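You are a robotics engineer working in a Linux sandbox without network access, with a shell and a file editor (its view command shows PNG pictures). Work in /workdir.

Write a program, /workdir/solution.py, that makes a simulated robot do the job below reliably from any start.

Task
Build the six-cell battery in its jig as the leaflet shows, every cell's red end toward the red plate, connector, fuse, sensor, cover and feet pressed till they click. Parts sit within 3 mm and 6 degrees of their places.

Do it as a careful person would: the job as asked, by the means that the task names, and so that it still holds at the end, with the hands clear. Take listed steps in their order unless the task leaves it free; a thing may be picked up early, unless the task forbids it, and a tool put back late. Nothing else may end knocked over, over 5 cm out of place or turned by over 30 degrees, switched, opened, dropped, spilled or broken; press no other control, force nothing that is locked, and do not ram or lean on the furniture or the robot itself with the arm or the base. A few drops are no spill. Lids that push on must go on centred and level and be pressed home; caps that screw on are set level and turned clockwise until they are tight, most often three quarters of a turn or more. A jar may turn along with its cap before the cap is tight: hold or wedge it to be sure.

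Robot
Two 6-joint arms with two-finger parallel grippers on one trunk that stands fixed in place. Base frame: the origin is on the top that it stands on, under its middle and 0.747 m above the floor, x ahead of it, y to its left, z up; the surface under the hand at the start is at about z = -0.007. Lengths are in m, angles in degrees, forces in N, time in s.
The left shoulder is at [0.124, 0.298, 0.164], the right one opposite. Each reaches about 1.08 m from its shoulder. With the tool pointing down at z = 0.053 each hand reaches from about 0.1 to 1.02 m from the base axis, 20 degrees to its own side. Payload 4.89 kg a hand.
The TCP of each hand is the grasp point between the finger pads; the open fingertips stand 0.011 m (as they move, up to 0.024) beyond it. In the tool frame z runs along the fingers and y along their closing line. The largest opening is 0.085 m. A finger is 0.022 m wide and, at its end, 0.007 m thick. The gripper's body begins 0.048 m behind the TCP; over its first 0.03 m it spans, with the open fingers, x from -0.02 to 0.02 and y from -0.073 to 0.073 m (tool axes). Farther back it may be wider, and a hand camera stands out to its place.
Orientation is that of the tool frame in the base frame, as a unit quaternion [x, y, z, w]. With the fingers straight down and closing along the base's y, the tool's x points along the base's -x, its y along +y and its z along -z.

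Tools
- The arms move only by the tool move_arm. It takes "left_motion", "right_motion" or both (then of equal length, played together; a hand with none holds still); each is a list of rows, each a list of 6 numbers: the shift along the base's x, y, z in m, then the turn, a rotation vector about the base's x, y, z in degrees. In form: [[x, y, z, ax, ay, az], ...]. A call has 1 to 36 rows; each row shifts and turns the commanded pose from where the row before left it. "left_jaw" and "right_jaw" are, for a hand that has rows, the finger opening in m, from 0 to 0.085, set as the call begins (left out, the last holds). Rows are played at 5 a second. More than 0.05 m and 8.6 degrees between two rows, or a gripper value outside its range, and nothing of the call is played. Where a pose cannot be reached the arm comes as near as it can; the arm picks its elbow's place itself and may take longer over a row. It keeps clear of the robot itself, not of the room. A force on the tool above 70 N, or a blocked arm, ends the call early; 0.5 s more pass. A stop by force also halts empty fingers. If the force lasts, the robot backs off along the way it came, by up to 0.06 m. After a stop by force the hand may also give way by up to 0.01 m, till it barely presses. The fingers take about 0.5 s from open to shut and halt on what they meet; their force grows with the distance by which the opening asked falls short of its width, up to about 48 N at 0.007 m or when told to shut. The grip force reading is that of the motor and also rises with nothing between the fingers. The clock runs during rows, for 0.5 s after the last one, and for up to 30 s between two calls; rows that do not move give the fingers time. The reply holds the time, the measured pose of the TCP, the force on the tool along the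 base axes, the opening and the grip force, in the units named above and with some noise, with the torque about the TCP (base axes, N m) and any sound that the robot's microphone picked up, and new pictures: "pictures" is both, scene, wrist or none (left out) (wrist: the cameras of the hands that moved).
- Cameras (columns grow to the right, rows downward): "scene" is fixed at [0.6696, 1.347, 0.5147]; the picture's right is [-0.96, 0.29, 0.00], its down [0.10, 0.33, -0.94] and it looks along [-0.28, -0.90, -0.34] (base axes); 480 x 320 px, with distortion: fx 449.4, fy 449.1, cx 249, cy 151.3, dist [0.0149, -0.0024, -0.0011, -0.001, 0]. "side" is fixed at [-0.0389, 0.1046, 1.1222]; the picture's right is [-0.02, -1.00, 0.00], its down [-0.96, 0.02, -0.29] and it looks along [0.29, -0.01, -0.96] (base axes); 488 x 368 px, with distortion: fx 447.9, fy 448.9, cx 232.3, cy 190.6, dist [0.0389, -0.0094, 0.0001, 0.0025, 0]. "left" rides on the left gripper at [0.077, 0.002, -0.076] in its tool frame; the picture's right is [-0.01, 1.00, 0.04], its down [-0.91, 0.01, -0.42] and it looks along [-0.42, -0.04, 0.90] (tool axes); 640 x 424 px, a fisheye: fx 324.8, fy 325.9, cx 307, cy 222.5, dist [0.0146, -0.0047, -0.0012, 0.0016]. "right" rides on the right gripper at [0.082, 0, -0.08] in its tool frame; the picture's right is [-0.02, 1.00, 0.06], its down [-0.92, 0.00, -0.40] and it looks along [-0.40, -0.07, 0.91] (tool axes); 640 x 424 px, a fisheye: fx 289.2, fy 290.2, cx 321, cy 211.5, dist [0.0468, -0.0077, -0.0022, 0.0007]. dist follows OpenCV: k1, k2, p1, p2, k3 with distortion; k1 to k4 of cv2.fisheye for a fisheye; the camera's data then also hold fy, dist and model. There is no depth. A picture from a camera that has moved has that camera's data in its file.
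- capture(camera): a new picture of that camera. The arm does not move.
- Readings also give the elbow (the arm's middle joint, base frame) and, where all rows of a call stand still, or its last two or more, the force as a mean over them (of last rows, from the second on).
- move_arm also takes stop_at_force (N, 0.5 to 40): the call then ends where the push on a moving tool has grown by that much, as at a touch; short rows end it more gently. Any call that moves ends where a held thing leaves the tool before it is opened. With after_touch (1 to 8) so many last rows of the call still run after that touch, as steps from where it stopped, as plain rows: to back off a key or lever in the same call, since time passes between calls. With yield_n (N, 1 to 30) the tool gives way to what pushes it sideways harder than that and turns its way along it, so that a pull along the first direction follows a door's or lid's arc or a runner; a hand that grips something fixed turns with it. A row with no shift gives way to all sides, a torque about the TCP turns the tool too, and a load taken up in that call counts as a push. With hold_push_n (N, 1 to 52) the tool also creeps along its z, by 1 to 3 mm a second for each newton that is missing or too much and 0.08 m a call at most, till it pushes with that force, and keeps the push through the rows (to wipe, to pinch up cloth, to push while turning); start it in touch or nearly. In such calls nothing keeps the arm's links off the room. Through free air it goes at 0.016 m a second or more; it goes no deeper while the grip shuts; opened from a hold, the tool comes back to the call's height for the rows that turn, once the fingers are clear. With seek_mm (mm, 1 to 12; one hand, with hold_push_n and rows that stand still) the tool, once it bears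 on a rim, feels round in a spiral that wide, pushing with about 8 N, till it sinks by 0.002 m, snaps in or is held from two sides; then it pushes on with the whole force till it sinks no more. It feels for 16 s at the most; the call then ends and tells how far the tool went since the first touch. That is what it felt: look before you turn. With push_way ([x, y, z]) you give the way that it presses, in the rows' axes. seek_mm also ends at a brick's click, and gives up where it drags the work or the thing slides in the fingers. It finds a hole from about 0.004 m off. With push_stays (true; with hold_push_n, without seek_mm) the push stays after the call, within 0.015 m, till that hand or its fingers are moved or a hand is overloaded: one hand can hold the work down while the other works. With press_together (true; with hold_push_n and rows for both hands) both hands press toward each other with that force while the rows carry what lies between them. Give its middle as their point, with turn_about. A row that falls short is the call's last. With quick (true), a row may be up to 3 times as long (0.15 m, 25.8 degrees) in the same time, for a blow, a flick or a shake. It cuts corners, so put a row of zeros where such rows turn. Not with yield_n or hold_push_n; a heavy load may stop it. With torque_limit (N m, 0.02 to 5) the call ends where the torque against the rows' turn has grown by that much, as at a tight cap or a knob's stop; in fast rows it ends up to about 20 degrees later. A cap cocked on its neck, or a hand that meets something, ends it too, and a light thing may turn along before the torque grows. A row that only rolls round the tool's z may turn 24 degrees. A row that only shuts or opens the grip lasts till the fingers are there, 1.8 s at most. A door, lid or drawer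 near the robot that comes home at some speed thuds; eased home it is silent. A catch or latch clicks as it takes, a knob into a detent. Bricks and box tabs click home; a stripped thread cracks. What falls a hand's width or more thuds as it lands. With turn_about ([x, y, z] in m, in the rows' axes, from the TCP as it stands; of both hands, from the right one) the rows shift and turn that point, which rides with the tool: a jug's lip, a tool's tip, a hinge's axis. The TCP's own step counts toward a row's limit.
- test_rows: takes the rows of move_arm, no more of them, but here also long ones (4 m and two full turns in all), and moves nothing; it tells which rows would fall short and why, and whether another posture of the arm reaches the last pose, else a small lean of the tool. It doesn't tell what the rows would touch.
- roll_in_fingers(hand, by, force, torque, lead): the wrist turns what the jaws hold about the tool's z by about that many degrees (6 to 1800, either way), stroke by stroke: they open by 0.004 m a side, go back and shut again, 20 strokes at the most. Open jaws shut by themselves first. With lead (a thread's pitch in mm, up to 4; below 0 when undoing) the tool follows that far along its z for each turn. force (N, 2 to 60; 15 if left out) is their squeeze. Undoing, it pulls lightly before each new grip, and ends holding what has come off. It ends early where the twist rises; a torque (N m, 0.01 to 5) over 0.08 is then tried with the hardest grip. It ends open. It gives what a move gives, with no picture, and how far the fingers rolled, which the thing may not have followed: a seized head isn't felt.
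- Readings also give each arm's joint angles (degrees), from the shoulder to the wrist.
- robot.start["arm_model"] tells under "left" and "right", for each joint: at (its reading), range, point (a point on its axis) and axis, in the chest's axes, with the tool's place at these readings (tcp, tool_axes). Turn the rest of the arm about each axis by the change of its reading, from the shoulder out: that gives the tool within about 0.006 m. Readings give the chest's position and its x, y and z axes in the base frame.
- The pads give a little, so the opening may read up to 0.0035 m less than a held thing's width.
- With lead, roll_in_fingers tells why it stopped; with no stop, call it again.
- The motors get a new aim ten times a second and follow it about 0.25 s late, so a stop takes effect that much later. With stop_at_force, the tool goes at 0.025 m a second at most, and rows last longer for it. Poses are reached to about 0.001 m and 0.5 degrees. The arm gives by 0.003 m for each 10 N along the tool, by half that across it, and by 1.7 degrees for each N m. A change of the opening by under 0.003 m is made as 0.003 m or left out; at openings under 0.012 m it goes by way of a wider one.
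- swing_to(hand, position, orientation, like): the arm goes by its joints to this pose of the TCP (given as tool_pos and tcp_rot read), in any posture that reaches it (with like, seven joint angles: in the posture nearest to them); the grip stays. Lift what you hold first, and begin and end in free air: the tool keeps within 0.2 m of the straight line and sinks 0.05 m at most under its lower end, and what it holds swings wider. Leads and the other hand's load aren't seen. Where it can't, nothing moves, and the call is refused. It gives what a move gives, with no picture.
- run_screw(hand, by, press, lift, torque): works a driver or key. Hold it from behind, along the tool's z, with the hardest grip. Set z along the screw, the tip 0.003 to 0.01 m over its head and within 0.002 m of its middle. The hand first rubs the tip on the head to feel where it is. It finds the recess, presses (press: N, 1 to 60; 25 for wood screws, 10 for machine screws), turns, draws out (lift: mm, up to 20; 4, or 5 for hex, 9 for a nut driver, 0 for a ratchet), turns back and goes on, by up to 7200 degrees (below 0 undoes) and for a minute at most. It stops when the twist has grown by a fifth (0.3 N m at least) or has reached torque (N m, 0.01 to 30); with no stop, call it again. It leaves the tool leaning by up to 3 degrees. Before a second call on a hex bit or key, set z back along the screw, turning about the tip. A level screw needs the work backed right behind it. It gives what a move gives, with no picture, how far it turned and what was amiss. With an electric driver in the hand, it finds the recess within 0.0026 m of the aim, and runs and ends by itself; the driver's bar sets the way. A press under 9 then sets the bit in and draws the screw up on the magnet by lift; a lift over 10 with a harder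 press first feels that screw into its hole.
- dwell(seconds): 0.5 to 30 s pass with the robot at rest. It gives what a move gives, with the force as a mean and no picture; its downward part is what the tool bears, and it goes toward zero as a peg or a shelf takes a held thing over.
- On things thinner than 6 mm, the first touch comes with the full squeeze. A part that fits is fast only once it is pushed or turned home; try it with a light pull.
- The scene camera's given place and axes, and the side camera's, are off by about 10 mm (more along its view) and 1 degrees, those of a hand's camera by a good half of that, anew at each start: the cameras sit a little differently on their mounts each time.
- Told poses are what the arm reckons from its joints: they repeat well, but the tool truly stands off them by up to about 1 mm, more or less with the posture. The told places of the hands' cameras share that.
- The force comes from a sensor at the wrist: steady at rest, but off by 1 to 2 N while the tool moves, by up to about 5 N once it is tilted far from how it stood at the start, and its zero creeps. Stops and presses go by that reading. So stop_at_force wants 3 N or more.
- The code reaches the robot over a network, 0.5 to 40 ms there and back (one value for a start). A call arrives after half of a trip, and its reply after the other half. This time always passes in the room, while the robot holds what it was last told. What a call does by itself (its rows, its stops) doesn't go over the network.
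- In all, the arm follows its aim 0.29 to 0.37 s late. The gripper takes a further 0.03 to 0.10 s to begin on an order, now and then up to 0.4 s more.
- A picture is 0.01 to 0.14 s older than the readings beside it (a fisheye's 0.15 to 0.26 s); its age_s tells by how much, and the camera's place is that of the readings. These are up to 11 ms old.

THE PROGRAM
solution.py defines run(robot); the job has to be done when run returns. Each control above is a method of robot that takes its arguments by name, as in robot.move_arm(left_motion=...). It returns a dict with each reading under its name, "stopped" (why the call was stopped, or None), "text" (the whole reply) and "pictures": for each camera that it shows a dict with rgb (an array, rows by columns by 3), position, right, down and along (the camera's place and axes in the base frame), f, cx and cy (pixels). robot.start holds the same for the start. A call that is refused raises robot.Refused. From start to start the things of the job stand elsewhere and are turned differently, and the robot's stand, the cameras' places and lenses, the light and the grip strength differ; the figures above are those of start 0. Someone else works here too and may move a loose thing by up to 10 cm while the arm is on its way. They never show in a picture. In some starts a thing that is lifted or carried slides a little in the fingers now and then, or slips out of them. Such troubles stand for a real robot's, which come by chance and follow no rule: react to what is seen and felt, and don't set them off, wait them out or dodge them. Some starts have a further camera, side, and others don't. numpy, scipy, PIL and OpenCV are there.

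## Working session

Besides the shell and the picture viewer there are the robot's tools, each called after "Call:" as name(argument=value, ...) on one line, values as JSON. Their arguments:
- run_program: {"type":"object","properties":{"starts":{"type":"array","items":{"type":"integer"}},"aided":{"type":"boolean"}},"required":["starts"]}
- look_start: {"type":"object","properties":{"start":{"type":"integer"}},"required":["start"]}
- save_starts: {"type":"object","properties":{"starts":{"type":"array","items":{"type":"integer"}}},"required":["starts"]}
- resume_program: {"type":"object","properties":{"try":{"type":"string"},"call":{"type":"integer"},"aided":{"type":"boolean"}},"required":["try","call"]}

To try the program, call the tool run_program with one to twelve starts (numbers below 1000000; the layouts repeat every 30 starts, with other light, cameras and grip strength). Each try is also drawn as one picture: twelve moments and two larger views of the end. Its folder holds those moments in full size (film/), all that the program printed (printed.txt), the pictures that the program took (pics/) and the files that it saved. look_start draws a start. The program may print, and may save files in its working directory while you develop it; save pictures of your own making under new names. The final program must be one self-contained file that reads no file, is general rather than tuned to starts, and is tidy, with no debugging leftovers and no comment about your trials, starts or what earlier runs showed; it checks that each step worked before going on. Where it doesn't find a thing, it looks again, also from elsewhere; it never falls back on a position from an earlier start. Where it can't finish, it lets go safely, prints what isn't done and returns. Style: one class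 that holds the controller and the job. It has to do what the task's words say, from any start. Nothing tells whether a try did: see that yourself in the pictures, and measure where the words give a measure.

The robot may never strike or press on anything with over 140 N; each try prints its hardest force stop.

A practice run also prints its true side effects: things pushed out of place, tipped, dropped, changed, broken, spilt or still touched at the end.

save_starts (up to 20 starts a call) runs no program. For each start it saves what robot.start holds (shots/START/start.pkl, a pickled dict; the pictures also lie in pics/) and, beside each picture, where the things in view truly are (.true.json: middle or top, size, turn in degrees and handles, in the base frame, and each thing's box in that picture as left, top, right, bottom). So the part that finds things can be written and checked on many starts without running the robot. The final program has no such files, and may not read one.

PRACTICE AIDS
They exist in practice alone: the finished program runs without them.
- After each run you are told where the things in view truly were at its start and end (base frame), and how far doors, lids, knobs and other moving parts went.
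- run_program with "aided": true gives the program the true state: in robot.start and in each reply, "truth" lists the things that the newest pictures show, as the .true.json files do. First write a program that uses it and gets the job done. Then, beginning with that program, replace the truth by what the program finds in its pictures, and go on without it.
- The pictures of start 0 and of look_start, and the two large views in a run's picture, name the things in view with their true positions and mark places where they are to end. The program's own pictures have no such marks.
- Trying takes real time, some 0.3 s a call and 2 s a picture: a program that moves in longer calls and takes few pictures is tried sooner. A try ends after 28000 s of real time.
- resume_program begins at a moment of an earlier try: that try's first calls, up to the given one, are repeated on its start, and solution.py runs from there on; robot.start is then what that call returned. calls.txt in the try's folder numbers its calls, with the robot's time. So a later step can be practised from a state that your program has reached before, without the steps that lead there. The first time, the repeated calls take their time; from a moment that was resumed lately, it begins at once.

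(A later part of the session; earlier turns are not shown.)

```bash
cd /workdir && wc -l src/* && cat src/a_kin.py src/b_shape.py src/c_parts.py
```

```text
   239 src/a_kin.py
   178 src/b_shape.py
   150 src/c_parts.py
   284 src/d_vis.py
   280 src/e_robot.py
   216 src/f_bench.py
   234 src/g_find.py
   149 src/h_plan.py
   364 src/i_job.py
  2094 total
"""Builds the six-cell battery in its jig with a two-armed robot.

The hand cameras are calibrated on the jig, the bench is surveyed, and every
part is located by fitting its edge model to close pictures.  Parts that can't
go straight to their seats are first moved, turned or stood up on a free spot.
Lengths are in metres and angles in degrees; part drawings are in millimetres.
"""
import contextlib
import itertools
import re
from types import SimpleNamespace as Record

import cv2
import numpy as np
from scipy import ndimage
from scipy.optimize import linear_sum_assignment
from scipy.spatial import ConvexHull
from scipy.spatial.transform import Rotation

# ---------------------------------------------------------------- geometry

MM = 0.001
EX, EY, EZ = np.eye(3)
DOWN = np.diag([-1.0, 1.0, -1.0])
CORNERS = np.array(list(itertools.product((-1.0, 1.0), repeat=3)))


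def turn(axis, degrees=1.0):
    return Rotation.from_rotvec(np.radians(degrees) * np.asarray(axis, float)).as_matrix()


def turn_between(first, second):
    """The rotation vector, in degrees, that takes one pose's axes to another's."""
    return Rotation.from_matrix(second[:3, :3] @ first[:3, :3].T).as_rotvec(degrees=True)


def pose(place=(0, 0, 0), axes=np.eye(3)):
    """A 4 x 4 pose, or a stack of them."""
    result = np.zeros(np.broadcast_shapes(np.shape(place)[:-1], np.shape(axes)[:-2]) + (4, 4))
    result[..., :3, :3], result[..., :3, 3], result[..., 3, 3] = axes, place, 1
    return result


def inverse(frame):
    return np.linalg.inv(frame)


def shifted(frame, shift):
    return pose(frame[..., :3, 3] + shift, frame[..., :3, :3])


def nudged(frame, step):
    """The pose shifted by step[:3] mm and turned about its origin by step[3:6] degrees."""
    return pose(frame[..., :3, 3] + step[..., :3] * MM, turn(step[..., 3:6]) @ frame[..., :3, :3])


def step_between(first, second):
    return np.r_[(second - first)[:3, 3] / MM, turn_between(first, second)]


def scaled(frame, factor):
    return frame * [factor, factor, factor, 1]


def placed(frame, points):
    origin = frame[:3, 3] if frame.ndim == 2 else frame[..., None, :3, 3]
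    return np.asarray(points) @ np.swapaxes(frame[..., :3, :3], -1, -2) + origin


def unit(vector):
    return vector / (np.linalg.norm(vector, axis=-1, keepdims=True) + 1e-12)


def dot(first, second):
    return (first * second).sum(-1)


def heading(vector):
    return np.degrees(np.arctan2(vector[..., 1], vector[..., 0]))


def wrapped(degrees):
    return (degrees + 180) % 360 - 180


def segment_gap(a0, a1, b0, b1):
    """The distance between segments a and b."""
    u, v, w = a1 - a0, b1 - b0, a0 - b0
    uu, uv, vv, uw, vw = dot(u, u) + 1e-12, dot(u, v), dot(v, v) + 1e-12, dot(u, w), dot(v, w)
    s = np.clip((uv * vw - vv * uw) / (uu * vv - uv * uv + 1e-15), 0, 1)
    t = np.clip((uv * s + vw) / vv, 0, 1)
    s = np.clip((uv * t - uw) / uu, 0, 1)
    return np.linalg.norm(w + u * s[..., None] - v * t[..., None], axis=-1)


def box_gap(points, frame, half):
    """The signed distance of points from a box."""
    excess = np.abs((points - frame[:3, 3]) @ frame[:3, :3]) - half
    return np.linalg.norm(np.maximum(excess, 0), axis=-1) + np.minimum(excess.max(-1), 0)


# ---------------------------------------------------------------- the arms

SIDE = {"left": 1.0, "right": -1.0}
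OTHER = {"left": "right", "right": "left"}
BASE = {hand: np.array([0.06, 0.42 * side, 0.1638]) for hand, side in SIDE.items()}
UPPER_ARM, FOREARM, WRIST_OFFSET, WRIST_LINK, TOOL_LENGTH = 0.425, 0.392, 0.134, 0.1, 0.242
JOINT_LOW = np.array([-165, -90, 14, -60, 22, -171])
JOINT_HIGH = np.array([165, 108, 161, 268, 158, 171])
LINK_RADII = np.array([0.074, 0.063, 0.041, 0.06, 0.035, 0.041, 0.036, 0.038, 0.014, 0.007, 0.006, 0.006])
LINK_BULK = np.array([0.079, 0.065, 0.05, 0.06, 0.045, 0.048, 0.048, 0.045, 0.022, 0.03, 0.013, 0.013])
POST = np.array([[[[0, 0, -0.05], [0, 0, 0.034]], [[0.052, 0, 0.098], [-0.09, 0, 0.098]], [[0, 0, 0.094], [-0.158, 0, 0.8]]]])
POST_RADII, POST_BULK = np.array([0.031, 0.005, 0.0]), np.array([0.057, 0.031, 0.025])
SELF_MARGIN, ARMS_APART = 0.025, 0.065
PARK_JOINTS = [(pan, -24, 78, 54, 90, 0) for pan in (0, -30, -65, 35, -100, 70)]
EASY_JOINTS = np.array([0, 5, 112, 117, 90, 0])
ROW_UNITS = np.array([MM, MM, MM, 1, 1, 1])
WIDEST = 0.085
PAD_WIDTH, PAD_THICKNESS, PAD_LENGTH = 0.022, 0.0075, 0.0375


def tip_reach(opening):
    """How far the fingertips stand beyond the TCP."""
    return np.interp(opening, (0, 0.008, 0.018, 0.026, 0.035, 0.045, 0.055, 0.063, 0.07, 0.078, 0.0853),
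                     (0.0241, 0.0243, 0.0242, 0.0238, 0.023, 0.0217, 0.0198, 0.0179, 0.0159, 0.0132, 0.0104))


def arm_state(hand, tools, opening=WIDEST):
    """Joint angles and link segments of an arm, elbow up, for a stack of tool poses."""
    tools = np.asarray(tools).reshape(-1, 4, 4)
    side, base = SIDE[hand], BASE[hand]
    x, y, z, tcp = (tools[:, :3, k] for k in range(4))
    wrist3 = tcp - TOOL_LENGTH * z
    radius = np.maximum(np.linalg.norm((wrist3 - base)[:, :2], axis=1), WRIST_OFFSET)
    pan = np.radians(heading(wrist3 - base)) + side * np.arcsin(WRIST_OFFSET / radius)
    ahead = np.stack([np.cos(pan), np.sin(pan), 0 * pan], 1)
    inward = side * np.cross(ahead, EZ)
    pitch = np.arctan2(-dot(z, ahead), -z[:, 2])
    link = ahead * np.cos(pitch)[:, None] - EZ * np.sin(pitch)[:, None]
    wrist2 = wrist3 - WRIST_LINK * link
    out, up = dot(wrist2 - base, ahead), (wrist2 - base)[:, 2]
    bend = np.arccos(np.clip((out ** 2 + up ** 2 - UPPER_ARM ** 2 - FOREARM ** 2) / (2 * UPPER_ARM * FOREARM), -1, 1))
    lift = np.arctan2(out, up) - np.arctan2(FOREARM * np.sin(bend), UPPER_ARM + FOREARM * np.cos(bend))
    swing = np.arccos(np.clip(dot(z, inward), -1, 1))
    roll = np.arctan2(side * dot(np.cross(link, x), z), -dot(link, x))
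    joints = np.degrees(np.stack([-side * pan, lift, bend, lift + bend - pitch, swing, roll], 1))
    root = np.broadcast_to(base, tcp.shape)
    elbow = root + UPPER_ARM * (ahead * np.sin(lift)[:, None] + EZ * np.cos(lift)[:, None])
    spread = (opening / 2 + 0.002) * y
    knuckles = (0.049 + 0.1 * opening) * y
    tip = tcp + (tip_reach(opening) - 0.008) * z
    links = [(root - 0.16 * EZ, root + 0.02 * EZ),
             (root + 0.038 * inward, root + 0.158 * inward),
             (root + 0.138 * inward, elbow + 0.138 * inward),
             (elbow + 0.027 * inward, elbow + 0.147 * inward),
             (elbow + 0.007 * inward, wrist2 - 0.127 * inward),
             (wrist2 - 0.147 * inward, wrist2 - 0.007 * inward),
             (wrist2 - 0.02 * link, wrist3),
             (wrist3 - 0.02 * z, tcp - 0.09 * z),
             (tcp - 0.057 * z - knuckles, tcp - 0.057 * z + knuckles),
             (tcp - 0.1 * z + 0.04 * x, tcp - 0.098 * z + 0.082 * x),
             (tcp - 0.03 * z + spread, tip + spread),
             (tcp - 0.03 * z - spread, tip - spread)]
    return joints, np.array(links).transpose(2, 0, 1, 3)


def tool_poses(hand, joints):
    """The tool poses for a stack of joint angles."""
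    side = SIDE[hand]
    pan, lift, bend, wrist, swing, roll = np.radians(joints).T[..., None]
    ahead = EX * np.cos(pan) - side * EY * np.sin(pan)
    inward, pitch = side * np.cross(ahead, EZ), lift + bend - wrist
    link = ahead * np.cos(pitch) - EZ * np.sin(pitch)
    z = inward * np.cos(swing) - np.sin(swing) * (ahead * np.sin(pitch) + EZ * np.cos(pitch))
    x = side * np.sin(roll) * np.cross(z, link) - link * np.cos(roll)
    place = (BASE[hand] + ahead * (UPPER_ARM * np.sin(lift) + FOREARM * np.sin(lift + bend))
             + EZ * (UPPER_ARM * np.cos(lift) + FOREARM * np.cos(lift + bend))
             + WRIST_OFFSET * inward + WRIST_LINK * link + TOOL_LENGTH * z)
    return pose(place, np.stack([x, np.cross(z, x), z], -1))


def link_gaps(links, radii, others, other_radii):
    """The gaps between each of a stack of arms' links and each of some other links."""
    gaps = segment_gap(links[:, :, None, 0], links[:, :, None, 1], others[:, None, :, 0], others[:, None, :, 1])
    return gaps - radii[:, None] - other_radii


def arm_gap(hand, tools, other_tools, opening=WIDEST):
    radii = LINK_RADII + 0.015 * np.isin(np.arange(12), (1, 2, 3))
    return link_gaps(arm_state(hand, tools, opening)[1][:, 2:], radii[2:], arm_state(OTHER[hand], other_tools)[1], radii).min((1, 2))


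def posture_gap(hand, tools, other_tools):
    """How far apart, in degrees of the big joints, an arm's postures for tool poses are."""
    return np.abs((arm_state(hand, tools)[0][:, None] - arm_state(hand, other_tools)[0]) * (1, 1, 1, 0.4, 0.4, 0.15)).max(-1)


def robot_clearance(hand, tools, other_tools, opening=WIDEST):
    """For each tool pose, the room left to the robot's own parts; negative out of reach."""
    joints, links = arm_state(hand, tools, opening)
    gap = np.min([link_gaps(links[:, 5:], LINK_RADII[5:], links[:, :3], LINK_RADII[:3]).min((1, 2)),
                  link_gaps(links[:, 3:], LINK_RADII[3:], POST, POST_RADII).min((1, 2)), arm_gap(hand, tools, other_tools, opening)], 0)
    return np.where(((joints > JOINT_LOW) & (joints < JOINT_HIGH)).all(1), gap - SELF_MARGIN, -1.0)


def robot_balls(hand, tool, other_tool):
    """Middles and radii of balls that fill what a hand's camera may see of the post and the arms."""
    links = np.vstack([POST[0], arm_state(hand, tool)[1][0, :6], arm_state(OTHER[hand], other_tool)[1][0]])
    return np.linspace(links[:, 0], links[:, 1], 12).reshape(-1, 3), np.tile(np.r_[POST_BULK, LINK_BULK[:6], LINK_BULK], 12)


def rows_through(start, targets):
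    """The rows, rounded as the robot rounds them, that lead through poses; and the poses before and after each."""
    rows, poses = [], [start]
    for target in targets:
        count = max(np.linalg.norm((target - poses[-1])[:3, 3]) / 0.045, np.linalg.norm(turn_between(poses[-1], target)) / 8, 1)
        for left in range(int(np.ceil(count)), 0, -1):
            step = (step_between(poses[-1], target) / left).round(1)
            rows.append((step * ROW_UNITS).tolist())
            poses.append(nudged(poses[-1], step))
    return rows, np.array(poses)


def between(poses):
    """The poses a third and two thirds of the way from each pose to the next."""
    steps = np.array([step_between(first, second) for first, second in zip(poses, poses[1:])])
    return np.concatenate([nudged(poses[:-1], share * steps) for share in (1 / 3, 2 / 3)])


def arc(hand, start, goal):
    """Tool poses, about a row apart, along which the joints turn evenly and the height changes evenly."""
    ends = arm_state(hand, [start, goal])[0]
    path = tool_poses(hand, np.linspace(*ends, 40))
    twists = np.degrees(Rotation.from_matrix(path[1:, :3, :3] @ path[:-1, :3, :3].transpose(0, 2, 1)).magnitude())
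    effort = np.r_[0, np.maximum(np.linalg.norm(np.diff(path[:, :3, 3], axis=0), axis=1) / 0.043, twists / 7.8).cumsum()]
    shares = np.interp(np.linspace(0, effort[-1], int(effort[-1]) + 2), effort, np.linspace(0, 1, 40))[1:-1]
    path = tool_poses(hand, ends[0] + shares[:, None] * (ends[1] - ends[0]))
    path[:, 2, 3] = start[2, 3] + shares * (goal[2, 3] - start[2, 3])
    return np.concatenate([path, [goal]])


# ---------------------------------------------------------------- solid models

MAP_CORNER, MAP_SHAPE = np.array([-0.3, -1.0]), (2000, 1300)


def block(xs, ys, zs, bevel=0.0):
    """The corners of a box, bevelled round its bottom; a bare number spans both ways."""
    xs, ys = (np.array(span if np.ndim(span) else (-span, span), float) for span in (xs, ys))
    inset = np.array([bevel, -bevel]) / 2
    return np.array(list(itertools.product(xs, ys, (zs[0] + bevel, zs[1])))
                    + list(itertools.product(xs + inset, ys + inset, zs[:1])))


def drum(rings, along=2, sides=24):
    """The corners of a round solid, from the (place, radius) of its rings."""
    angles = np.arange(sides) * 2 * np.pi / sides
    points = [(radius * np.cos(a), radius * np.sin(a), place) for place, radius in rings for a in angles]
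    return np.roll(points, along - 2, axis=1)


def outline(xs, ys, z):
    return np.array([(xs[i], ys[k], z) for i, k in ((0, 0), (1, 0), (1, 1), (0, 1), (0, 0))])


def lattice(xs, ys, zs, step):
    """Evenly spread points over three spans; a bare number is a single place."""
    lines = [np.linspace(*span, int(abs(span[1] - span[0]) / step) + 2) if np.ndim(span) else [span] for span in (xs, ys, zs)]
    return np.array(list(itertools.product(*lines)), float)


def inside(planes, points):
    return (points @ planes[:, :3].T + planes[:, 3]).max(-1) < 0


def build_model(solids, marks=(), prints=(), scale=1.0, piece=4.0, faces=(np.eye(3),), origin=(0, 0, 0)):
    """Edge pieces and coloured surface points of a union of convex (colour, corners) solids.

    Marks are lines, and prints are (colour, outline) rectangles, drawn as on a top face
    and then turned onto each of the faces.  Only the first and the last colour are looked for.
    """
    hulls = [ConvexHull(corners) for _, corners in solids]
    planes = [np.unique(hull.equations.round(7), axis=0) for hull in hulls]
    patch = sum(hull.area for hull in hulls) / 160
    palette = solids[0][0], (prints or solids)[-1][0]
    pieces, samples = [], []
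    chance = np.random.default_rng(0)

    def cut(start, end, fewest):
        count = max(int(np.linalg.norm(end - start) / piece + 0.6), fewest)
        return [(start + (end - start) * (k + 0.5) / count, (end - start) / count) for k in range(count)]

    for index, ((colour, corners), hull) in enumerate(zip(solids, hulls)):
        others = [(solids[k][0], planes[k]) for k in range(len(solids)) if k != index]
        for face, neighbours in enumerate(hull.neighbors):
            for k, neighbour in enumerate(neighbours):
                first, second = hull.equations[[face, neighbour], :3]
                if neighbour < face or first @ second > 0.9999:
                    continue
                beside = 0.02 * unit(np.array([first - second, second - first])) + 0.002 * unit(first + second)
                for middle, span in cut(*corners[np.delete(hull.simplices[face], k)], 0):
                    buried = any(inside(other, np.vstack([middle + beside, middle + 0.02 * unit(first + second)])).all()
                                 or (name == colour and inside(other, middle + beside).any()) for name, other in others)
                    if not buried:
                        pieces.append((middle, span, first, second))
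        triangles = corners[hull.simplices]
        areas = np.linalg.norm(np.cross(triangles[:, 1] - triangles[:, 0], triangles[:, 2] - triangles[:, 0]), axis=1) / 2
        for face in np.searchsorted(areas.cumsum(), np.arange(patch / 2, 0.999 * hull.area, patch)):
            point, normal = chance.dirichlet((1.3, 1.3, 1.3)) @ triangles[face], hull.equations[face, :3]
< truncated lines 320-350 >
            top, bottom = (np.minimum(top, heights), bottom) if rise >= -1e-6 else (top, np.maximum(bottom, heights))
        relief[y0:y1, x0:x1] = np.maximum(relief[y0:y1, x0:x1], np.where(top > bottom, top, -1))


def under(chart, points):
    """The values of a map of the bench under points."""
    cells = np.clip((points[..., :2] - MAP_CORNER) / MM + 0.5, 0, np.array(MAP_SHAPE[::-1]) - 1).astype(int)
    return chart[cells[..., 1], cells[..., 0]]


def widened(chart, reach):
    """The largest value within so many cells."""
    return cv2.dilate(chart, cv2.getStructuringElement(cv2.MORPH_ELLIPSE, (2 * reach + 1,) * 2))


def gripper_solids(opening):
    """Pads, fingers, linkage and palm in the tool frame, in millimetres."""
    gap, tip = opening / 2 / MM, tip_reach(opening) / MM
    pad = block(11, (gap, gap + PAD_THICKNESS / MM), (tip - PAD_LENGTH / MM, tip))
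    finger = np.vstack([block(7, (gap + 7, gap + 11.5), (tip - 8, tip - 7)), block(8, (gap + 7, gap + 15), (tip - 39, tip - 38))])
    linkage = np.vstack([block(15, (gap + 2, gap + 22), (tip - 40, tip - 38.5)), block(20, (0, 0.4 * gap + 57), (-75, tip - 62))])
    return [("black", corners * [1, side, 1]) for side in (1, -1) for corners in (pad, finger, linkage)] + [
        ("black", block(38, 45, (-100, -66)))]


def pad_model():
    """The lines that the hand camera sees on the pads of the open fingers."""
    lines = [np.roll(outline((44.22, 49.38), (-26.61, 7.78), 11), 1, axis=1),
             np.array([(8, 42.82, 11.01), (-11.03, 42.82, 11.01), (-11.03, 42.82, -20)])]
    face = turn(EY, 90)
    return build_model(gripper_solids(WIDEST)[-1:], [(line * [1, side, 1]) @ face for line in lines for side in (1, -1)], faces=[face])


def overlap(first, second, share=0.4, margin=2 * MM):
    """Whether that share of one of two parts would lie in the room that the other takes up."""
    return any(np.mean(box_gap(placed(a.frame, a.kind.model.points), b.frame, b.kind.model.half) < margin) > share
               for a, b in ((first, second), (second, first)))


def gripper_points(*openings):
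    """Points, in the tool frame, on whatever of the gripper and its camera may meet the bench first."""
    points = [lattice((-38, 38), (-45, 45), -66, 20), lattice(88, (-18, 18), (-104, -80), 13)]
    for opening in openings:
        gap, tip = opening / 2 / MM, tip_reach(opening) / MM
        finger = np.vstack([lattice((-11, 11), (gap, gap + 7.5), tip, 4.5), lattice((-11, 11), (gap + 1, gap + 11), tip - 7, 8),
                            lattice((-11, 11), (gap + 1, gap + 12), tip - 18, 12), lattice((-15, 15), (gap + 2, gap + 22), tip - 38, 16),
                            lattice((-20, 20), 0.4 * gap + 57, tip - 62, 21)])
        points += [finger, finger * [1, -1, 1]]
    return np.vstack(points) * MM


def grasp_set(grips):
    """Tool poses in a part's frame, with their widths and merits; a group shares one orientation."""
    found = []
    leans = [0, 180] + [side * lean for side in (1, -1) for lean in (15, 30, 37, 45, 60, 75, 90, 105, 120, 135, 150)]
    for group, ((across, width, length, span, liking), flip, lean) in enumerate(itertools.product(grips, (0, 180), leans)):
        axes = across @ turn(EY, lean) @ turn(EZ, flip) @ DOWN
        face = lattice((-length, length), 0, span, 0.7 * MM) @ across.T
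        sideways, _, depth = (face @ axes).T
        wanted = min(min(2 * length, PAD_WIDTH) * np.ptp(span) * 0.75, 130 * MM * MM)
        for offset in MM * np.array([0, -2, 2, -4, 4, -6, 6, -8, 8, -10, 10, -13, 13, -20, 20, -33, 33, -45, 45]):
            strip = np.abs(sideways - offset) < PAD_WIDTH / 2 - MM
            for bite in MM * np.r_[3, 4, 4.6, 5.3, 6:10, 10.5:17:1.5] if strip.any() and abs(offset) < 1.5 * np.abs(sideways).max() else ():
                tip = depth[strip].min() + bite
                touched = strip & (depth < tip)
                share = touched.mean() * 2 * length * np.ptp(span) / wanted
                if share > 0.15 and (bite > 0.0045 or lean % 90 == 0):
                    merit = (liking + min(share, 1) ** 0.5 - 20 * abs(sideways[touched].mean() - offset)
                             - 12 * np.linalg.norm(face[touched, :2].mean(0)))
                    found.append((pose(axes @ (offset, 0, tip - tip_reach(width)), axes), width, merit, group))
    return Record(**dict(zip(("frames", "widths", "merits", "groups"), map(np.array, zip(*found)))))


def headroom(relief, tools, points):
    """For each tool pose, how far the lowest of its points stays above a height map."""
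    points = placed(tools, points)
    return (points[..., 2] - under(relief, points)).min(-1)


# ---------------------------------------------------------------- the kit, at its nominal size

JIG_HALF, TRAY_HALF = np.array([139.62, 54.59]), np.array([139.7, 129.7])
JIG_HEIGHT, TRAY_HEIGHT = 0.010, 0.006
JIG_LABEL = (-75.36, 75.36), (-51.54, -38.2)
LEAFLET_LEAN = turn(EX, 60.7)
BAYS, ROWS, CHANNEL = (-71.3, 0, 71.3), (-16.3, 5.3), 21.6
STEPS = (("shell",), ("minus plate", "link plate", "plus plate"), ("board", "connector", "fuse", "sensor"),
         ("cell",), ("cover",), ("foot",))
LOOK_ALIKES = ("minus plate", "link plate", "board", "connector", "foot")

# hue, its latitude, and the ranges of saturation and of brightness on a face that looks up
COLOURS = {"blue": (205, 14, 0.35, 1, 0.35, 3), "red": (0, 12, 0.4, 1, 0.35, 3), "orange": (26, 9, 0.35, 1, 0.5, 3),
           "yellow": (54, 12, 0.45, 1, 0.45, 3), "cream": (55, 22, 0.13, 0.34, 0.65, 3), "green": (128, 28, 0.14, 1, 0.2, 0.85),
           "white": (0, 180, 0, 0.15, 0.68, 3), "paper": (0, 180, 0, 0.15, 0.72, 3), "grey": (0, 180, 0, 0.11, 0.4, 0.9),
           "metal": (0, 180, 0, 0.25, 0.25, 1.15), "slate": (0, 180, 0, 0.15, 0.1, 0.62), "black": (0, 180, 0, 0.25, 0, 0.48)}
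SIDE_LIGHT = 0.55


def jig_model(scale=1.0):
    """The jig, from the middle of its top face; x runs to the plus end, y to the back."""
    solids = [("orange", block(*JIG_HALF, (-9, 0)))]
    for mirror in CORNERS[1::2]:
        solids += [("black", block((113.28, 119.26), (13.58, 35.54), (0, 3.8)) * mirror),
                   ("black", block((97.3, 113.28), (29.56, 35.54), (0, 3.8)) * mirror)]
    return build_model(solids, [outline(*JIG_LABEL, 0.1)], scale=scale, piece=7)


def tray_model(hand):
    """The tray on that hand's side with its empty nests, from the middle of its top face."""
    if hand == "left":
        nests = [block(6.5, 3.5, (0, 3)) + (x, y, 0) for x in (-90, -30, 30, 90) for y in (-67.5, -108)]
    else:
        nests = [block(2.9, 3, (0, 5)) + (41.8 * k + x, y, 0) for k in np.arange(-2.5, 3) for x in (-9, 9) for y in (41, 91)]
        nests += [block(6, 6, (0, 8)) + (x, -20, 0) for x in (40, 95)]
        nests += [block(3.3, 7.3, (0, 3)) + (x, -20, 0) for x in (-100.2, -20)]
        nests += [block(3.3, 7.3, (0, 3)) + (x, -85, 0) for x in (-99.2, -71, -23.1, -7, 38.9, 51.1)]
    return build_model([("white", block(*TRAY_HALF, (-6, 0)))] + [("grey", nest) for nest in nests], piece=7)


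def leaflet_model():
    """The leaflet on its stand, from the middle of its front edge on the table."""
    sheet = block(204, (0, 290), (-2, 0)) @ LEAFLET_LEAN.T + (0, 0, 2)
    return build_model([("white", sheet), ("grey", block(204, (2, 186), (0, 3)))], piece=12)


def leaflet_boxes(stand):
    """Boxes, as (pose, half sizes), that hold the leaflet and the strut behind it; the stand's pose carries its scale."""
    size = np.linalg.norm(stand[:3, 0])
    sheet, strut = pose(axes=LEAFLET_LEAN) @ pose((0, 0.145, -0.04)), pose((0, 0.14, 0.085))
    return [(scaled(stand @ frame, 1 / size), size * np.array(half) + 0.01)
            for frame, half in ((sheet, (0.206, 0.147, 0.038)), (strut, (0.206, 0.046, 0.085)))]


def surroundings(jig):
    """Boxes that hold the wall behind the bench and the conveyor on its right."""
    return [(jig @ pose((0, 0.94, 0)), np.array([2, 0.5, 2])), (jig @ pose((1.29, 0.2, 0)), np.array([0.5, 0.55, 2]))]


def rough_boxes(jig):
    """Boxes that hold the surroundings and the leaflet, wherever behind the jig it stands."""
    return [(jig @ pose((0, 0.385, 0)), np.array([0.36, 0.2, 0.31]))] + surroundings(jig)


def shell_solids():
    walls = [block(112.4, 28.95, (0, 2)), block(110, (15.13, 17.18), (1, 10.9))]
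    for side in (1, -1):
        post = np.vstack([block((102.9, 109.1), (17.5, 25.7), (1, 16.4)), block((104.7, 107.3), (19.3, 23.9), (16.4, 19))])
        walls += [block(112.4, (26.04, 28.95), (0, 10.9)) * [1, side, 1], post * [side, 1, 1],
                  block((109.45, 112.4), 28.95, (0, 10.9)) * [side, 1, 1]]
    walls += [block((bay - 32.9, bay + 32.9), (-6.62, -4.41), (1, 9.6)) for bay in BAYS]
    walls += [block(xs, (16, 27), (1, 10.1))
              for xs in ((-87.6, -84.3), (-3.15, 3.45), (32.6, 39.6), (56.45, 63.65), (76.4, 79.9))]
    return [("slate", wall) for wall in walls]


def part_kinds(scale):
    """What is known of each kind of part, in a frame at its middle with z up as it is fitted.

    rests: attitudes in which it lies; twins: turns that leave it the same; flips: turns that leave
    its outline the same; sign: the printed patch, and bare ones beside it, that tell those apart;
    grips: (axes with y as the closing line, width, half length and span in z of the gripped face, liking);
    axis: what a round part rolls about; seats: (x, y, height of its bottom, heading) in the shell; crown: where it is pressed;
    catch: the height over its seat from which a part that clicks has to be pushed.
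    """
    level, half_turn = np.eye(3), turn(EZ, 180)
    lying, on_end, lengthwise = turn(EX, 90), turn(EY, 90), turn(EZ, -90)
    kinds = {}

    def add(name, solids, grips, seats, rests=(level,), twins=(level,), flips=(level,), sign=None, axis=None, catch=0, crown=None, **drawing):
        rise = max(corners[:, 2].max() for _, corners in solids) / 2
        size = scale * MM
        kinds[name] = Record(
            name=name, colour=solids[0][0], model=build_model(solids, scale=scale, origin=rise * EZ, **drawing),
            rests=rests, twins=twins, flips=flips, sign=sign, axis=axis, catch=catch * size,
            crown=(rise * EZ if crown is None else crown - rise * EZ) * size,
            grasps=grasp_set([(axes, width * size, length * size, np.array(span) * size, liking)
                              for axes, width, length, span, liking in grips]),
            seats=[pose(np.array([x, y, z + rise - 9.5]) * size, turn(EZ, way)) for x, y, z, way in seats])

    def printed(normal, across, tint, *patches):
        return Record(normal=normal, across=across, tint=tint, patches=[patch * scale * MM for patch in patches])

    def band(low, high):
        return lattice((-3.5, 3.5), 3.95, (low, high), 0.6)

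    arm = np.array([(1.2, -1.2, 2.3), (3.8, -1.2, 2.3), (3.8, 1.2, 2.3), (1.2, 1.2, 2.3)])
    add("shell", shell_solids(), [(level, 58, 60, (-9.5, 1.5), 0)], [(0, 0, 0, 0)], flips=(level, half_turn), crown=(0, CHANNEL, 10.9), piece=6,
        marks=[arm @ turn(EZ, way) + (bay + 20, y, 0) for way in (0, 90, 180, 270) for bay in BAYS for y in (-15.63, 6.36)])
    for name, colour, places in (("minus", "black", (-106.9,)), ("link", "white", (-35.65, 35.65)), ("plus", "red", (106.9,))):
        add(name + " plate", [(colour, block(20.05, 2.5, (0, 17), 2)), ("metal", block(17.2, 2.55, (4.5, 14.8)))],
            [(level, 5, 20, (-6.5, 8.5), 0), (lengthwise, 40.1, 2.5, (-6.5, 8.5), -0.3), (lying, 17, 19, (-1.9, 1.9), -0.5)],
            [(x, -5.5, 2.5, 90) for x in places],
            rests=(level, lying), twins=(level, half_turn), flips=(level, turn(EY, 180)), piece=3)
    faces = lying, half_turn @ lying
    chips = block((8, 18), (8.4, 15.1), (0, 2.18)), block((-32.06, -26.15), (9.2, 14), (0, 2.18))
    pads = [outline((x - 1.37, x + 1.37), (13.83, 17.8), 0.86) for x in (-14.83, -9.83, -4.83, 23.29, 28.29, 33.29)]
    add("board", [("metal", block(40.15, 3.95, (0, 5.42), 1.6)), ("metal", block(38.96, 0.81, (17.9, 18)))]
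        + [("black", chip @ face.T) for chip in chips for face in faces] + [("green", block(38.96, 0.81, (5.41, 17.95)))],
        [(level, 3, 39, (-4, 9), 0), (lengthwise, 80.2, 3.95, (-8, -5), -0.6)], [(-43.7, CHANNEL, 2.5, 0)],
        rests=(level, turn(EX, 100)), twins=(level, half_turn), marks=pads, faces=faces)
    grasps = kinds["board"].grasps
    bumps = np.array([placed(inverse(grasps.frames), (np.vstack(chips) @ face.T - 9 * EZ) * scale * MM) for face in faces])
    pinched = (np.abs(bumps[..., 0]) < PAD_WIDTH / 2 + 0.0015) & (bumps[..., 2] < tip_reach(0) + 0.0015)
    grasps.merits -= pinched.any(-1).all(0) & (grasps.widths < 0.01)  # chips under both pads would twist the board
    pins = np.vstack([lattice(x, (-1.8, 1.8), 10.5, 0.6) for x in range(-9, 10, 3)])
    for name, colour, half, height, x, flips, sign in (
            ("connector", "cream", 14.05, 21, 18, (0, 180), printed(EZ, EX, (0, 0, -12), pins, pins + 1.5 * EX)),
            ("fuse", "orange", 8, 17.5, 48, (0, 90, 180, 270), printed(EY, EZ, (-3, 0, 3), band(3.8, 5.8), band(-1, 1) * [0.4, 1, 1])),
            ("sensor", "yellow", 6, 17.5, 70, (0, 180), printed(EY, EZ, (-6, -6, 0), band(4.4, 5.6), band(1.9, 2.4), band(7.6, 7.8)))):
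        span = 1.6 - height / 2, height / 2
        add(name, [(colour, block(half, 3.95, (0, height), 1.6))],
            [(level, 7.9, half, span, 0), (lengthwise, 2 * half, 3.95, span, -0.3), (lying, height, half - 1, (-3.1, 3.1), -0.4)],
            [(x, CHANNEL, 2.5, 0)],
            rests=(level, lying, on_end), twins=(level, half_turn), flips=[turn(EY, flip) for flip in flips],
            sign=sign, catch=6.7, piece=2.5)
    add("cell", [("blue", drum([(-32, 9.13), (18.3, 9.13)], 0) + 9.13 * EZ), ("red", drum([(18.3, 9.13), (32, 9.13)], 0) + 9.13 * EZ)],
        [(lengthwise, 65, 6, (-2.1, 7.9), 0), (level, 18.2, 32, (-3.1, -0.9), -0.3)], [(x, y, 2.7, 0) for y in ROWS[::-1] for x in BAYS],
        twins=[turn(EX, roll) for roll in range(-45, 46, 15)], axis=EX, piece=4.5)
    hole = np.roll(drum([(12.3, 3.2), (12.3, 3.2)], sides=8), 1, axis=0)[:9]
    add("cover", [("slate", block(112.35, 28.9, (0, 12.25)))], [(level, 58, 60, (-6.1, 6.1), 0)], [(0, 0, 11.2, 0)],
        flips=(level, half_turn), catch=4.8, piece=6, prints=[("paper", outline((-60.18, 60.18), (-24.22, 12.07), 12.3))],
        marks=[outline((3, 33), (17.3, 25.9), 12.3)] + [hole + (x, CHANNEL, 0) for x in (-93, 93)])
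    add("foot", [("grey", drum([(7.3, 7), (15.3, 6.9)], sides=16)), ("slate", drum([(0, 2.2), (2, 3), (7.3, 3)], sides=12))],
        [(turn(EZ, way), 13.6, 4, (-0.35, 7.35), 0) for way in range(0, 180, 45)] + [(lying, 15.3, 2.5, (-2.5, 2.5), -0.8)],
        [(x, CHANNEL, 16.4, 0) for x in (-93, 93)],
        rests=(level, turn(EY, 90), turn(EY, 57), turn(EY, 180)), twins=[turn(EZ, way) for way in range(0, 360, 45)], axis=EZ, catch=4.8, piece=3)
    return kinds
```

```bash
cd /workdir && cat src/e_robot.py
```

```text
# ---------------------------------------------------------------- the controller and the job

SURVEY = ((-84, 0.3), (-62, 0.36), (-36, 0.36), (-10, 0.36), (16, 0.36), (42, 0.36), (68, 0.36))
COMBED = np.array([(x, y, 0) for x in (-0.38, -0.25, -0.07, 0.07, 0.25, 0.38) for y in ((-0.03, 0.1) if abs(x) > 0.1 else (0, 0))])
UNSEEN = [(pose((0.5, -1.12, 0)), np.array([2, 0.5, 2])), (pose((1, 0, 0)), np.array([0.5, 2, 0.295]))]
SLIDING = (3, 3, 0.01, 0.01, 0.01, 4)
BLIND_HEIGHT, TRAVEL_HEIGHT, BERTH, STEEPEST = 0.34, 0.042, 0.02, -0.44
TOUCH_FORCE, ENTRY_FORCE, LIGHT_PUSH, HARDEST_PUSH = 4.5, 8, 12, 58
PECKS = np.array([(0, 0), (1.4, 0), (-1.4, 0), (0, 1.2), (0, -1.2), (2.8, 0), (-2.8, 0), (1.5, 1.3), (-1.5, -1.3), (1.5, -1.3), (-1.5, 1.3)])
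SLIDES = (0, 0), (0, 2.5), (0, 5), (3, 0), (-3, 0), (5.5, 0), (-5.5, 0), (8, 0), (-8, 0)
SQUEEZE, RELEASE, DRAG = 0.008, 0.004, 0.035


class BatteryBuilder:
    """Drives both arms and builds the battery.

    A step that fails raises RuntimeError and is tried anew; an arm that runs into something raises InterruptedError.
    """

    def __init__(self, robot):
        self.robot, self.reply = robot, robot.start
        self.troubles = RuntimeError, InterruptedError, ValueError, IndexError, robot.Refused
        self.chance = np.random.default_rng(0)
        self.mount = {hand: pose() for hand in SIDE}
        self.offset = {hand: np.zeros(3) for hand in SIDE}
        self.aim = {hand: self.tool(hand) for hand in SIDE}
        self.balance, self.rays, self.lens = {}, {}, {}
        self.level, self.scale, self.knocks = 0.0, 1.0, 0
        self.parts, self.failed, self.dismissed, self.doubts = [], [], [], []
        self.boxes = UNSEEN
        self.readings, self.refused = {hand: 1 for hand in SIDE}, {hand: [] for hand in SIDE}
        self.hand, self.load, self.clicked, self.idle = "right", None, False, np.zeros(3)

    # ------------------------------------------------------------ moving

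    def tool(self, hand):
        return pose(self.reply[hand + "_tool_pos"] + self.offset[hand], Rotation.from_quat(self.reply[hand + "_tcp_rot"]).as_matrix())

    def opening(self, hand):
        return self.reply[hand + "_opening"]

    def force(self):
        return np.array(self.reply[self.hand + "_contact_force"])

    def holds(self, plan):
        """Whether the fingers stand as far apart as the part that they are to hold is wide."""
        return max(plan.width - 0.004, 0.4 * plan.width) < self.opening(plan.hand) < plan.width + 0.003

    def passable(self, hand, targets):
        """Asks the robot whether a hand can go through poses, and notes where it can't."""
        poses = rows_through(self.aim[hand], targets)[1]
        poses = poses[np.linspace(0, len(poses) - 1, min(len(poses), 37)).round().astype(int)]
        rows = [(step_between(first, second) * ROW_UNITS).tolist() for first, second in zip(poses, poses[1:])]
        text = self.robot.test_rows(**{hand + "_motion": rows})["text"] if rows else ""
        short = re.search(hand + r" hand would fall short\D*(\d+)", text)
        if short:
            self.refused[hand].append((poses[int(short[1])], self.aim[OTHER[hand]], "other arm" in text))
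        return not short

    def move(self, hand, targets=(), jaw=None, rest=0, pictures="none", **options):
        """Moves a hand straight through poses; tells whether a touch that was asked for, or a click, ended the move."""
        if not self.passable(hand, targets):
            raise RuntimeError(f"the {hand} arm can't go that way")
        rows, poses = rows_through(self.aim[hand], targets)
        rows += [[0.0] * 6] * rest
        if jaw is not None:
            options[hand + "_jaw"] = float(np.clip(jaw, 0, WIDEST))
        for first in range(-36 * ((len(rows) + 35) // 36), 0, 36):
            motion = {hand + "_motion": rows[first:first + 36 or None]}
            self.reply = self.robot.move_arm(**motion, **options, pictures=pictures if first == -36 else "none")
            click = any(sound in str(self.reply.get("heard")) for sound in ("click", "snap"))
            self.clicked |= click
            if self.reply["stopped"] or "out of reach" in self.reply["text"]:
                self.aim[hand], self.readings[hand] = self.tool(hand), 0
                if (click or "stop_at_force" in options) and self.reply["stopped"] and (not self.load or self.holds(self.load)):
                    return True
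                knock = re.search("passed its limit|blocked", str(self.reply["stopped"]))
                raise (InterruptedError if knock else RuntimeError)(f"the {hand} arm stopped short: {self.reply['stopped']}")
        self.aim[hand] = poses[-1]
        return False

    def gaps(self, hand, tools, other, opening=WIDEST, load=None, low=False):
        """For each tool pose, the gaps left to each box, to the robot and to the bench; low poses may near the bench."""
        links, bulk = arm_state(hand, tools, opening)[1][:, 3:], LINK_BULK[3:]
        gaps = [robot_clearance(hand, tools, other, opening) - 0.004]
        if self.refused[hand]:
            own, others, crowded = map(np.array, zip(*self.refused[hand]))
            apart = np.maximum(posture_gap(hand, tools, own), 0.5 * crowded * posture_gap(OTHER[hand], other, others))
            gaps.append((apart.min(1) - 3) * MM)
        if load:
            half = load.part.kind.model.half
            cargo = placed(np.reshape(tools, (-1, 4, 4)) @ load.held, CORNERS * half).reshape(-1, 2, 4, 3).swapaxes(1, 2)
            links, bulk = np.hstack([links, cargo]), np.r_[bulk, [0] * 4]
            bodies = np.hstack([POST, arm_state(hand, self.aim[hand])[1][:, :1], arm_state(OTHER[hand], other)[1]])
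            gaps.append(link_gaps(cargo, bulk[-4:], bodies, np.r_[POST_BULK, LINK_BULK[0], LINK_BULK]).min((1, 2)))
        points = np.linspace(links[:, :, 0], links[:, :, 1], 7)
        heights = points[..., 2] - bulk - self.level
        gaps.append(heights[..., :4].min((0, 2)) - 0.03 if low else heights.min((0, 2)) - TRAVEL_HEIGHT)
        return np.array([(box_gap(points, *box) - np.maximum(bulk, 0.008)).min((0, 2)) for box in self.boxes] + gaps)

    def room(self, hand, tools, other, opening=WIDEST, **details):
        return self.gaps(hand, tools, other, opening, **details).min(0)

    def best_room(self, hand, tools, **details):
        """The room at each tool pose once the other arm has made way."""
        room = np.full(len(tools), -1.0)
        for park in self.parks(OTHER[hand]):
            tight = room < 0.01
            if tight.any():
                room[tight] = np.maximum(room[tight], self.room(hand, tools[tight], park, **details))
        return room

    def parks(self, hand):
        """The raised poses in which an arm can wait."""
        parks = tool_poses(hand, PARK_JOINTS)
        return parks[self.room(hand, parks, tool_poses(OTHER[hand], PARK_JOINTS)[1]) > 0.01]

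    def route(self, hand, goal, other, **details):
        """A free path for one arm while the other stands at a pose, or None."""
        start = self.aim[hand]
        first, last = self.gaps(hand, [start, goal], other, **details).T - MM
        berth = np.clip(last, 0, BERTH * (np.arange(len(last)) < len(self.boxes)))
        apart = min(ARMS_APART, *arm_gap(hand, [start, goal], other)) - 0.004
        top = max(start[2, 3], goal[2, 3])

        def free(tools):
            least = np.minimum(first, berth * (attempt < 60))
            return (self.gaps(hand, tools, other, **details).T >= least).all() and arm_gap(hand, tools, other).min() > apart

        for attempt in range(120):
            if attempt % 60 < 5:
                stops = [shifted(end, (top - end[2, 3] + 0.008 * (attempt % 60 - 1) ** 2) * EZ) for end in (start, goal) if attempt % 60]
            else:
                ends = arm_state(hand, [start, goal])[0]
                lure = ends[::-1] if attempt % 3 == 0 else EASY_JOINTS + ends * [1, 0, 0, 0, 0, 1]
                lure = lure + self.chance.normal(0, min(attempt / 2, 20), (2, 6))
                stops = tool_poses(hand, ends + self.chance.uniform(0, 1, (2, 6)) * (lure - ends))
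                stops[:, 2, 3] = np.minimum(stops[:, 2, 3], top + (0.0006 if details.get("load") else 0.004) * attempt)
            stops = [start, *stops, goal]
            if free(stops):
                path = np.concatenate([arc(hand, a, b) for a, b in zip(stops, stops[1:]) if b is goal or not np.allclose(a, b)])
                if free(path) and free(between(np.concatenate([[start], path]))):
                    return path
        return None

    def clear_way(self, hand, goal, opening):
        """A path to a pose, once the other arm has been parked out of its way; or None."""
        other, busy = OTHER[hand], self.load and self.load.hand != hand
        details = {"opening": opening, "load": None if busy else self.load}
        parks = [] if busy else list(self.parks(other))
        parks.insert(0 if hand == self.hand else len(parks), self.aim[other])
        parks.sort(key=lambda park: -min(ARMS_APART, *arm_gap(hand, [goal, shifted(goal, -0.05 * EZ)], park)))
        for park, _ in itertools.product(parks, range(2)):
            stays = posture_gap(other, park, self.aim[other]) < 0.5
            if self.room(hand, goal, park, **details)[0] < 0:
                continue
            away = [] if stays else self.route(other, park, self.aim[hand])
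            path = None if away is None else self.route(hand, goal, park, **details)
            if path is not None and self.passable(other, away):
                self.move(other, away)
                if self.passable(hand, path):
                    return path
        return None

    def go(self, hand, goal, jaw=None, **options):
        """Takes a hand through free air to a pose; if it is in the other arm's way, it first draws back."""
        opening = self.opening(hand) if jaw is None else jaw
        path = self.clear_way(hand, goal, opening)
        if path is None and self.best_room(hand, goal[None], opening=opening)[0] > 0:
            low = tool_poses(hand, EASY_JOINTS + arm_state(hand, goal)[0] * [0.2, 0, 0, 0, 0, 1])[0]
            low[2, 3] = self.level + 0.12
            back = self.clear_way(hand, low if self.load else self.parks(hand)[0], opening)
            if back is not None:
                self.move(hand, back)
                path = self.clear_way(hand, goal, opening)
        if path is None:
            raise RuntimeError(f"there is no free way for the {hand} arm")
        self.hand = hand
        self.move(hand, path, jaw, **options)

    def lower(self, goal, before=0.004, beyond=0.0, force=TOUCH_FORCE):
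        """Feels down to a pose, slowly at the end; returns how far above it the hand touched, or None."""
        hand, self.idle = self.hand, self.force()
        heights = np.r_[np.arange(min(before, (self.aim[hand] - goal)[2, 3]), -beyond, -1.2 * MM), -beyond]
        if not self.move(hand, shifted(goal, heights[:, None] * EZ), stop_at_force=force, rest=2):
            return None
        touch = (self.tool(hand) - goal)[2, 3]
        self.aim[hand], self.readings[hand] = shifted(goal, touch * EZ), 1
        return touch

    def bear_down(self, goal, limit, floor):
        """From a touch, pushes straight down over a pose till a click, a force or a height above it; returns the height reached."""
        hand = self.hand
        for count in range(30):
            miss, force = step_between(self.tool(hand), goal), self.force() - self.idle
            if self.clicked or force[2] > limit or -miss[2] * MM < floor:
                break
            rocking = (-1) ** count * (force[2] > 45) * goal[:3, 1]
            step = np.r_[np.clip(0.6 * miss[:2] + 0.1 * force[:2], -0.8, 0.8), -2.4 if force[2] < 20 else -1.6, 0.6 * miss[3:] + rocking]
            self.move(hand, nudged(self.aim[hand], np.outer((1 / 3, 2 / 3, 1), step)))
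        self.move(hand, [self.tool(hand)])
        return -miss[2] * MM

    def rise(self, height, **options):
        self.move(self.hand, [shifted(self.aim[self.hand], height * EZ)], **options)

    def draw_up(self):
        """Raises both hands straight up, above the leaflet."""
        for hand in SIDE:
            with contextlib.suppress(RuntimeError):
                self.move(hand, [shifted(self.aim[hand], max(BLIND_HEIGHT - self.aim[hand][2, 3], MM) * EZ)])

    def hovering(self, tools, hanging=0.0):
        """The poses raised, and drawn back if they lean, till fingers and what hangs that far below them can travel."""
        lowest = tools[..., 2, 3] + 0.024 * tools[..., 2, 2] - 0.011 * np.abs(tools[..., 2, 0]) - 0.045 * np.abs(tools[..., 2, 1])
        rise = np.maximum(self.level + TRAVEL_HEIGHT + 0.01 + hanging - lowest, 0.025)
        return shifted(tools, rise[..., None] * EZ - tools[..., :3, 2] * (0.04, 0.04, 0))

    # ------------------------------------------------------------ looking

    def picture(self, goal=None, hand=None, jaw=None):
        """A view from a hand, at a pose that it first goes to or where it stands."""
        hand = hand or self.hand
        if goal is None:
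            self.move(hand, rest=2, pictures="wrist")
        else:
            self.go(hand, goal, jaw, rest=2, pictures="wrist")
        self.readings[hand] = min(self.readings[hand] + 1, 6)
        self.aim[hand] = nudged(self.aim[hand], step_between(self.aim[hand], self.tool(hand)) / self.readings[hand])
        shot = self.reply["pictures"][hand]
        axes = Rotation.from_matrix(np.stack([shot["right"], shot["down"], shot["along"]], 1)).as_matrix()
        told = pose(shot["position"] + self.offset[hand], axes)
        view = Record(hand=hand, told=told, image=np.uint8(shot["rgb"]), focal=np.array([shot["f"], shot["fy"]]),
                      centre=np.array([shot["cx"], shot["cy"]]), distortion=shot["dist"], opening=self.opening(hand),
                      tool=told @ inverse(self.lens[hand]) if hand in self.lens else self.tool(hand), other=self.tool(OTHER[hand]))
        return frame_view(view, self.mount[hand])

    def look(self, spot, side=None, slant=28, distance=0.17, hands=tuple(SIDE)):
        """A view of a spot, from about that slant and distance and, where it can be, from that side."""
        options = []
        for hand, farther in itertools.product(hands, (0, 0.04, 0.1)):
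            axes = np.array([turn(EZ, way) @ turn(EY, lean) @ turn(EX, roll) @ DOWN
                             for way in range(0, 360, 20) for lean in (-20, -8, 0, 12, 24) for roll in (-18, 0, 18)])
            tools = pose(spot - axes @ placed(self.lens[hand], (distance + farther) * unit(np.array([0, -0.12, 1]))), axes)
            eyes = (tools @ self.lens[hand])[:, :3, 3]
            rays, (joints, links) = unit(eyes - spot), arm_state(hand, tools)
            screens = np.hstack([links[:, :3], np.broadcast_to(POST, links[:, :3].shape)])
            gap = (segment_gap(eyes[:, None], spot + 0.02 * rays[:, None], screens[:, :, 0], screens[:, :, 1]) - np.r_[LINK_BULK[:3], POST_BULK]).min(1)
            gap = np.minimum(gap, box_gap(np.linspace(eyes, spot + 0.03 * rays, 8), *self.boxes[0]).min(0) + 0.02)
            berth = self.gaps(hand, tools, self.aim[OTHER[hand]])[:len(self.boxes)].min(0)
            cost = (np.abs(joints - arm_state(hand, self.aim[hand])[0]).max(1) / 150 + 1.2 * (hand != self.hand) + 25 * farther
                    + np.abs(np.degrees(np.arccos(rays[:, 2])) - slant) / 12 + np.abs(tools[:, 2, 1]) + 200 * np.maximum(0.02 - gap, 0))
            cost += 50 * np.maximum(BERTH + 0.01 - berth, 0)
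            if side is not None:
                cost += np.abs(wrapped(heading(rays) - side)) / 25
            free = self.best_room(hand, tools) > 0.006
            options += zip(cost[free], itertools.repeat(hand), tools[free])
        for _, hand, goal in sorted(options, key=lambda option: option[0])[:40:8]:
            with contextlib.suppress(RuntimeError):
                return self.picture(goal, hand, WIDEST)
        raise RuntimeError("no hand can look there")

    def sweep(self, hand, stops, shift):
        """Views from an arm that swings round its base."""
        views = []
        for pan, reach in stops:
            way = SIDE[hand] * (pan + shift)
            for nearer in (0, 0.04, 0.08):
                place = BASE[hand] * [1, 1, 0] + turn(EZ, way) @ EX * (reach - nearer) + 0.26 * EZ
                with contextlib.suppress(RuntimeError):
                    views.append(self.picture(pose(place, turn(EZ, way + SIDE[hand] * 90) @ turn(EY, 15) @ DOWN), hand, WIDEST))
                    break
        return views

    def survey(self, shift, stops=SURVEY):
        """Views of the whole bench, from a sweep of each arm."""
        first = min(SIDE, key=lambda hand: SIDE[hand] * self.aim[hand][1, 3])
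        return self.sweep(first, stops, shift) + self.sweep(OTHER[first], stops, shift)
```

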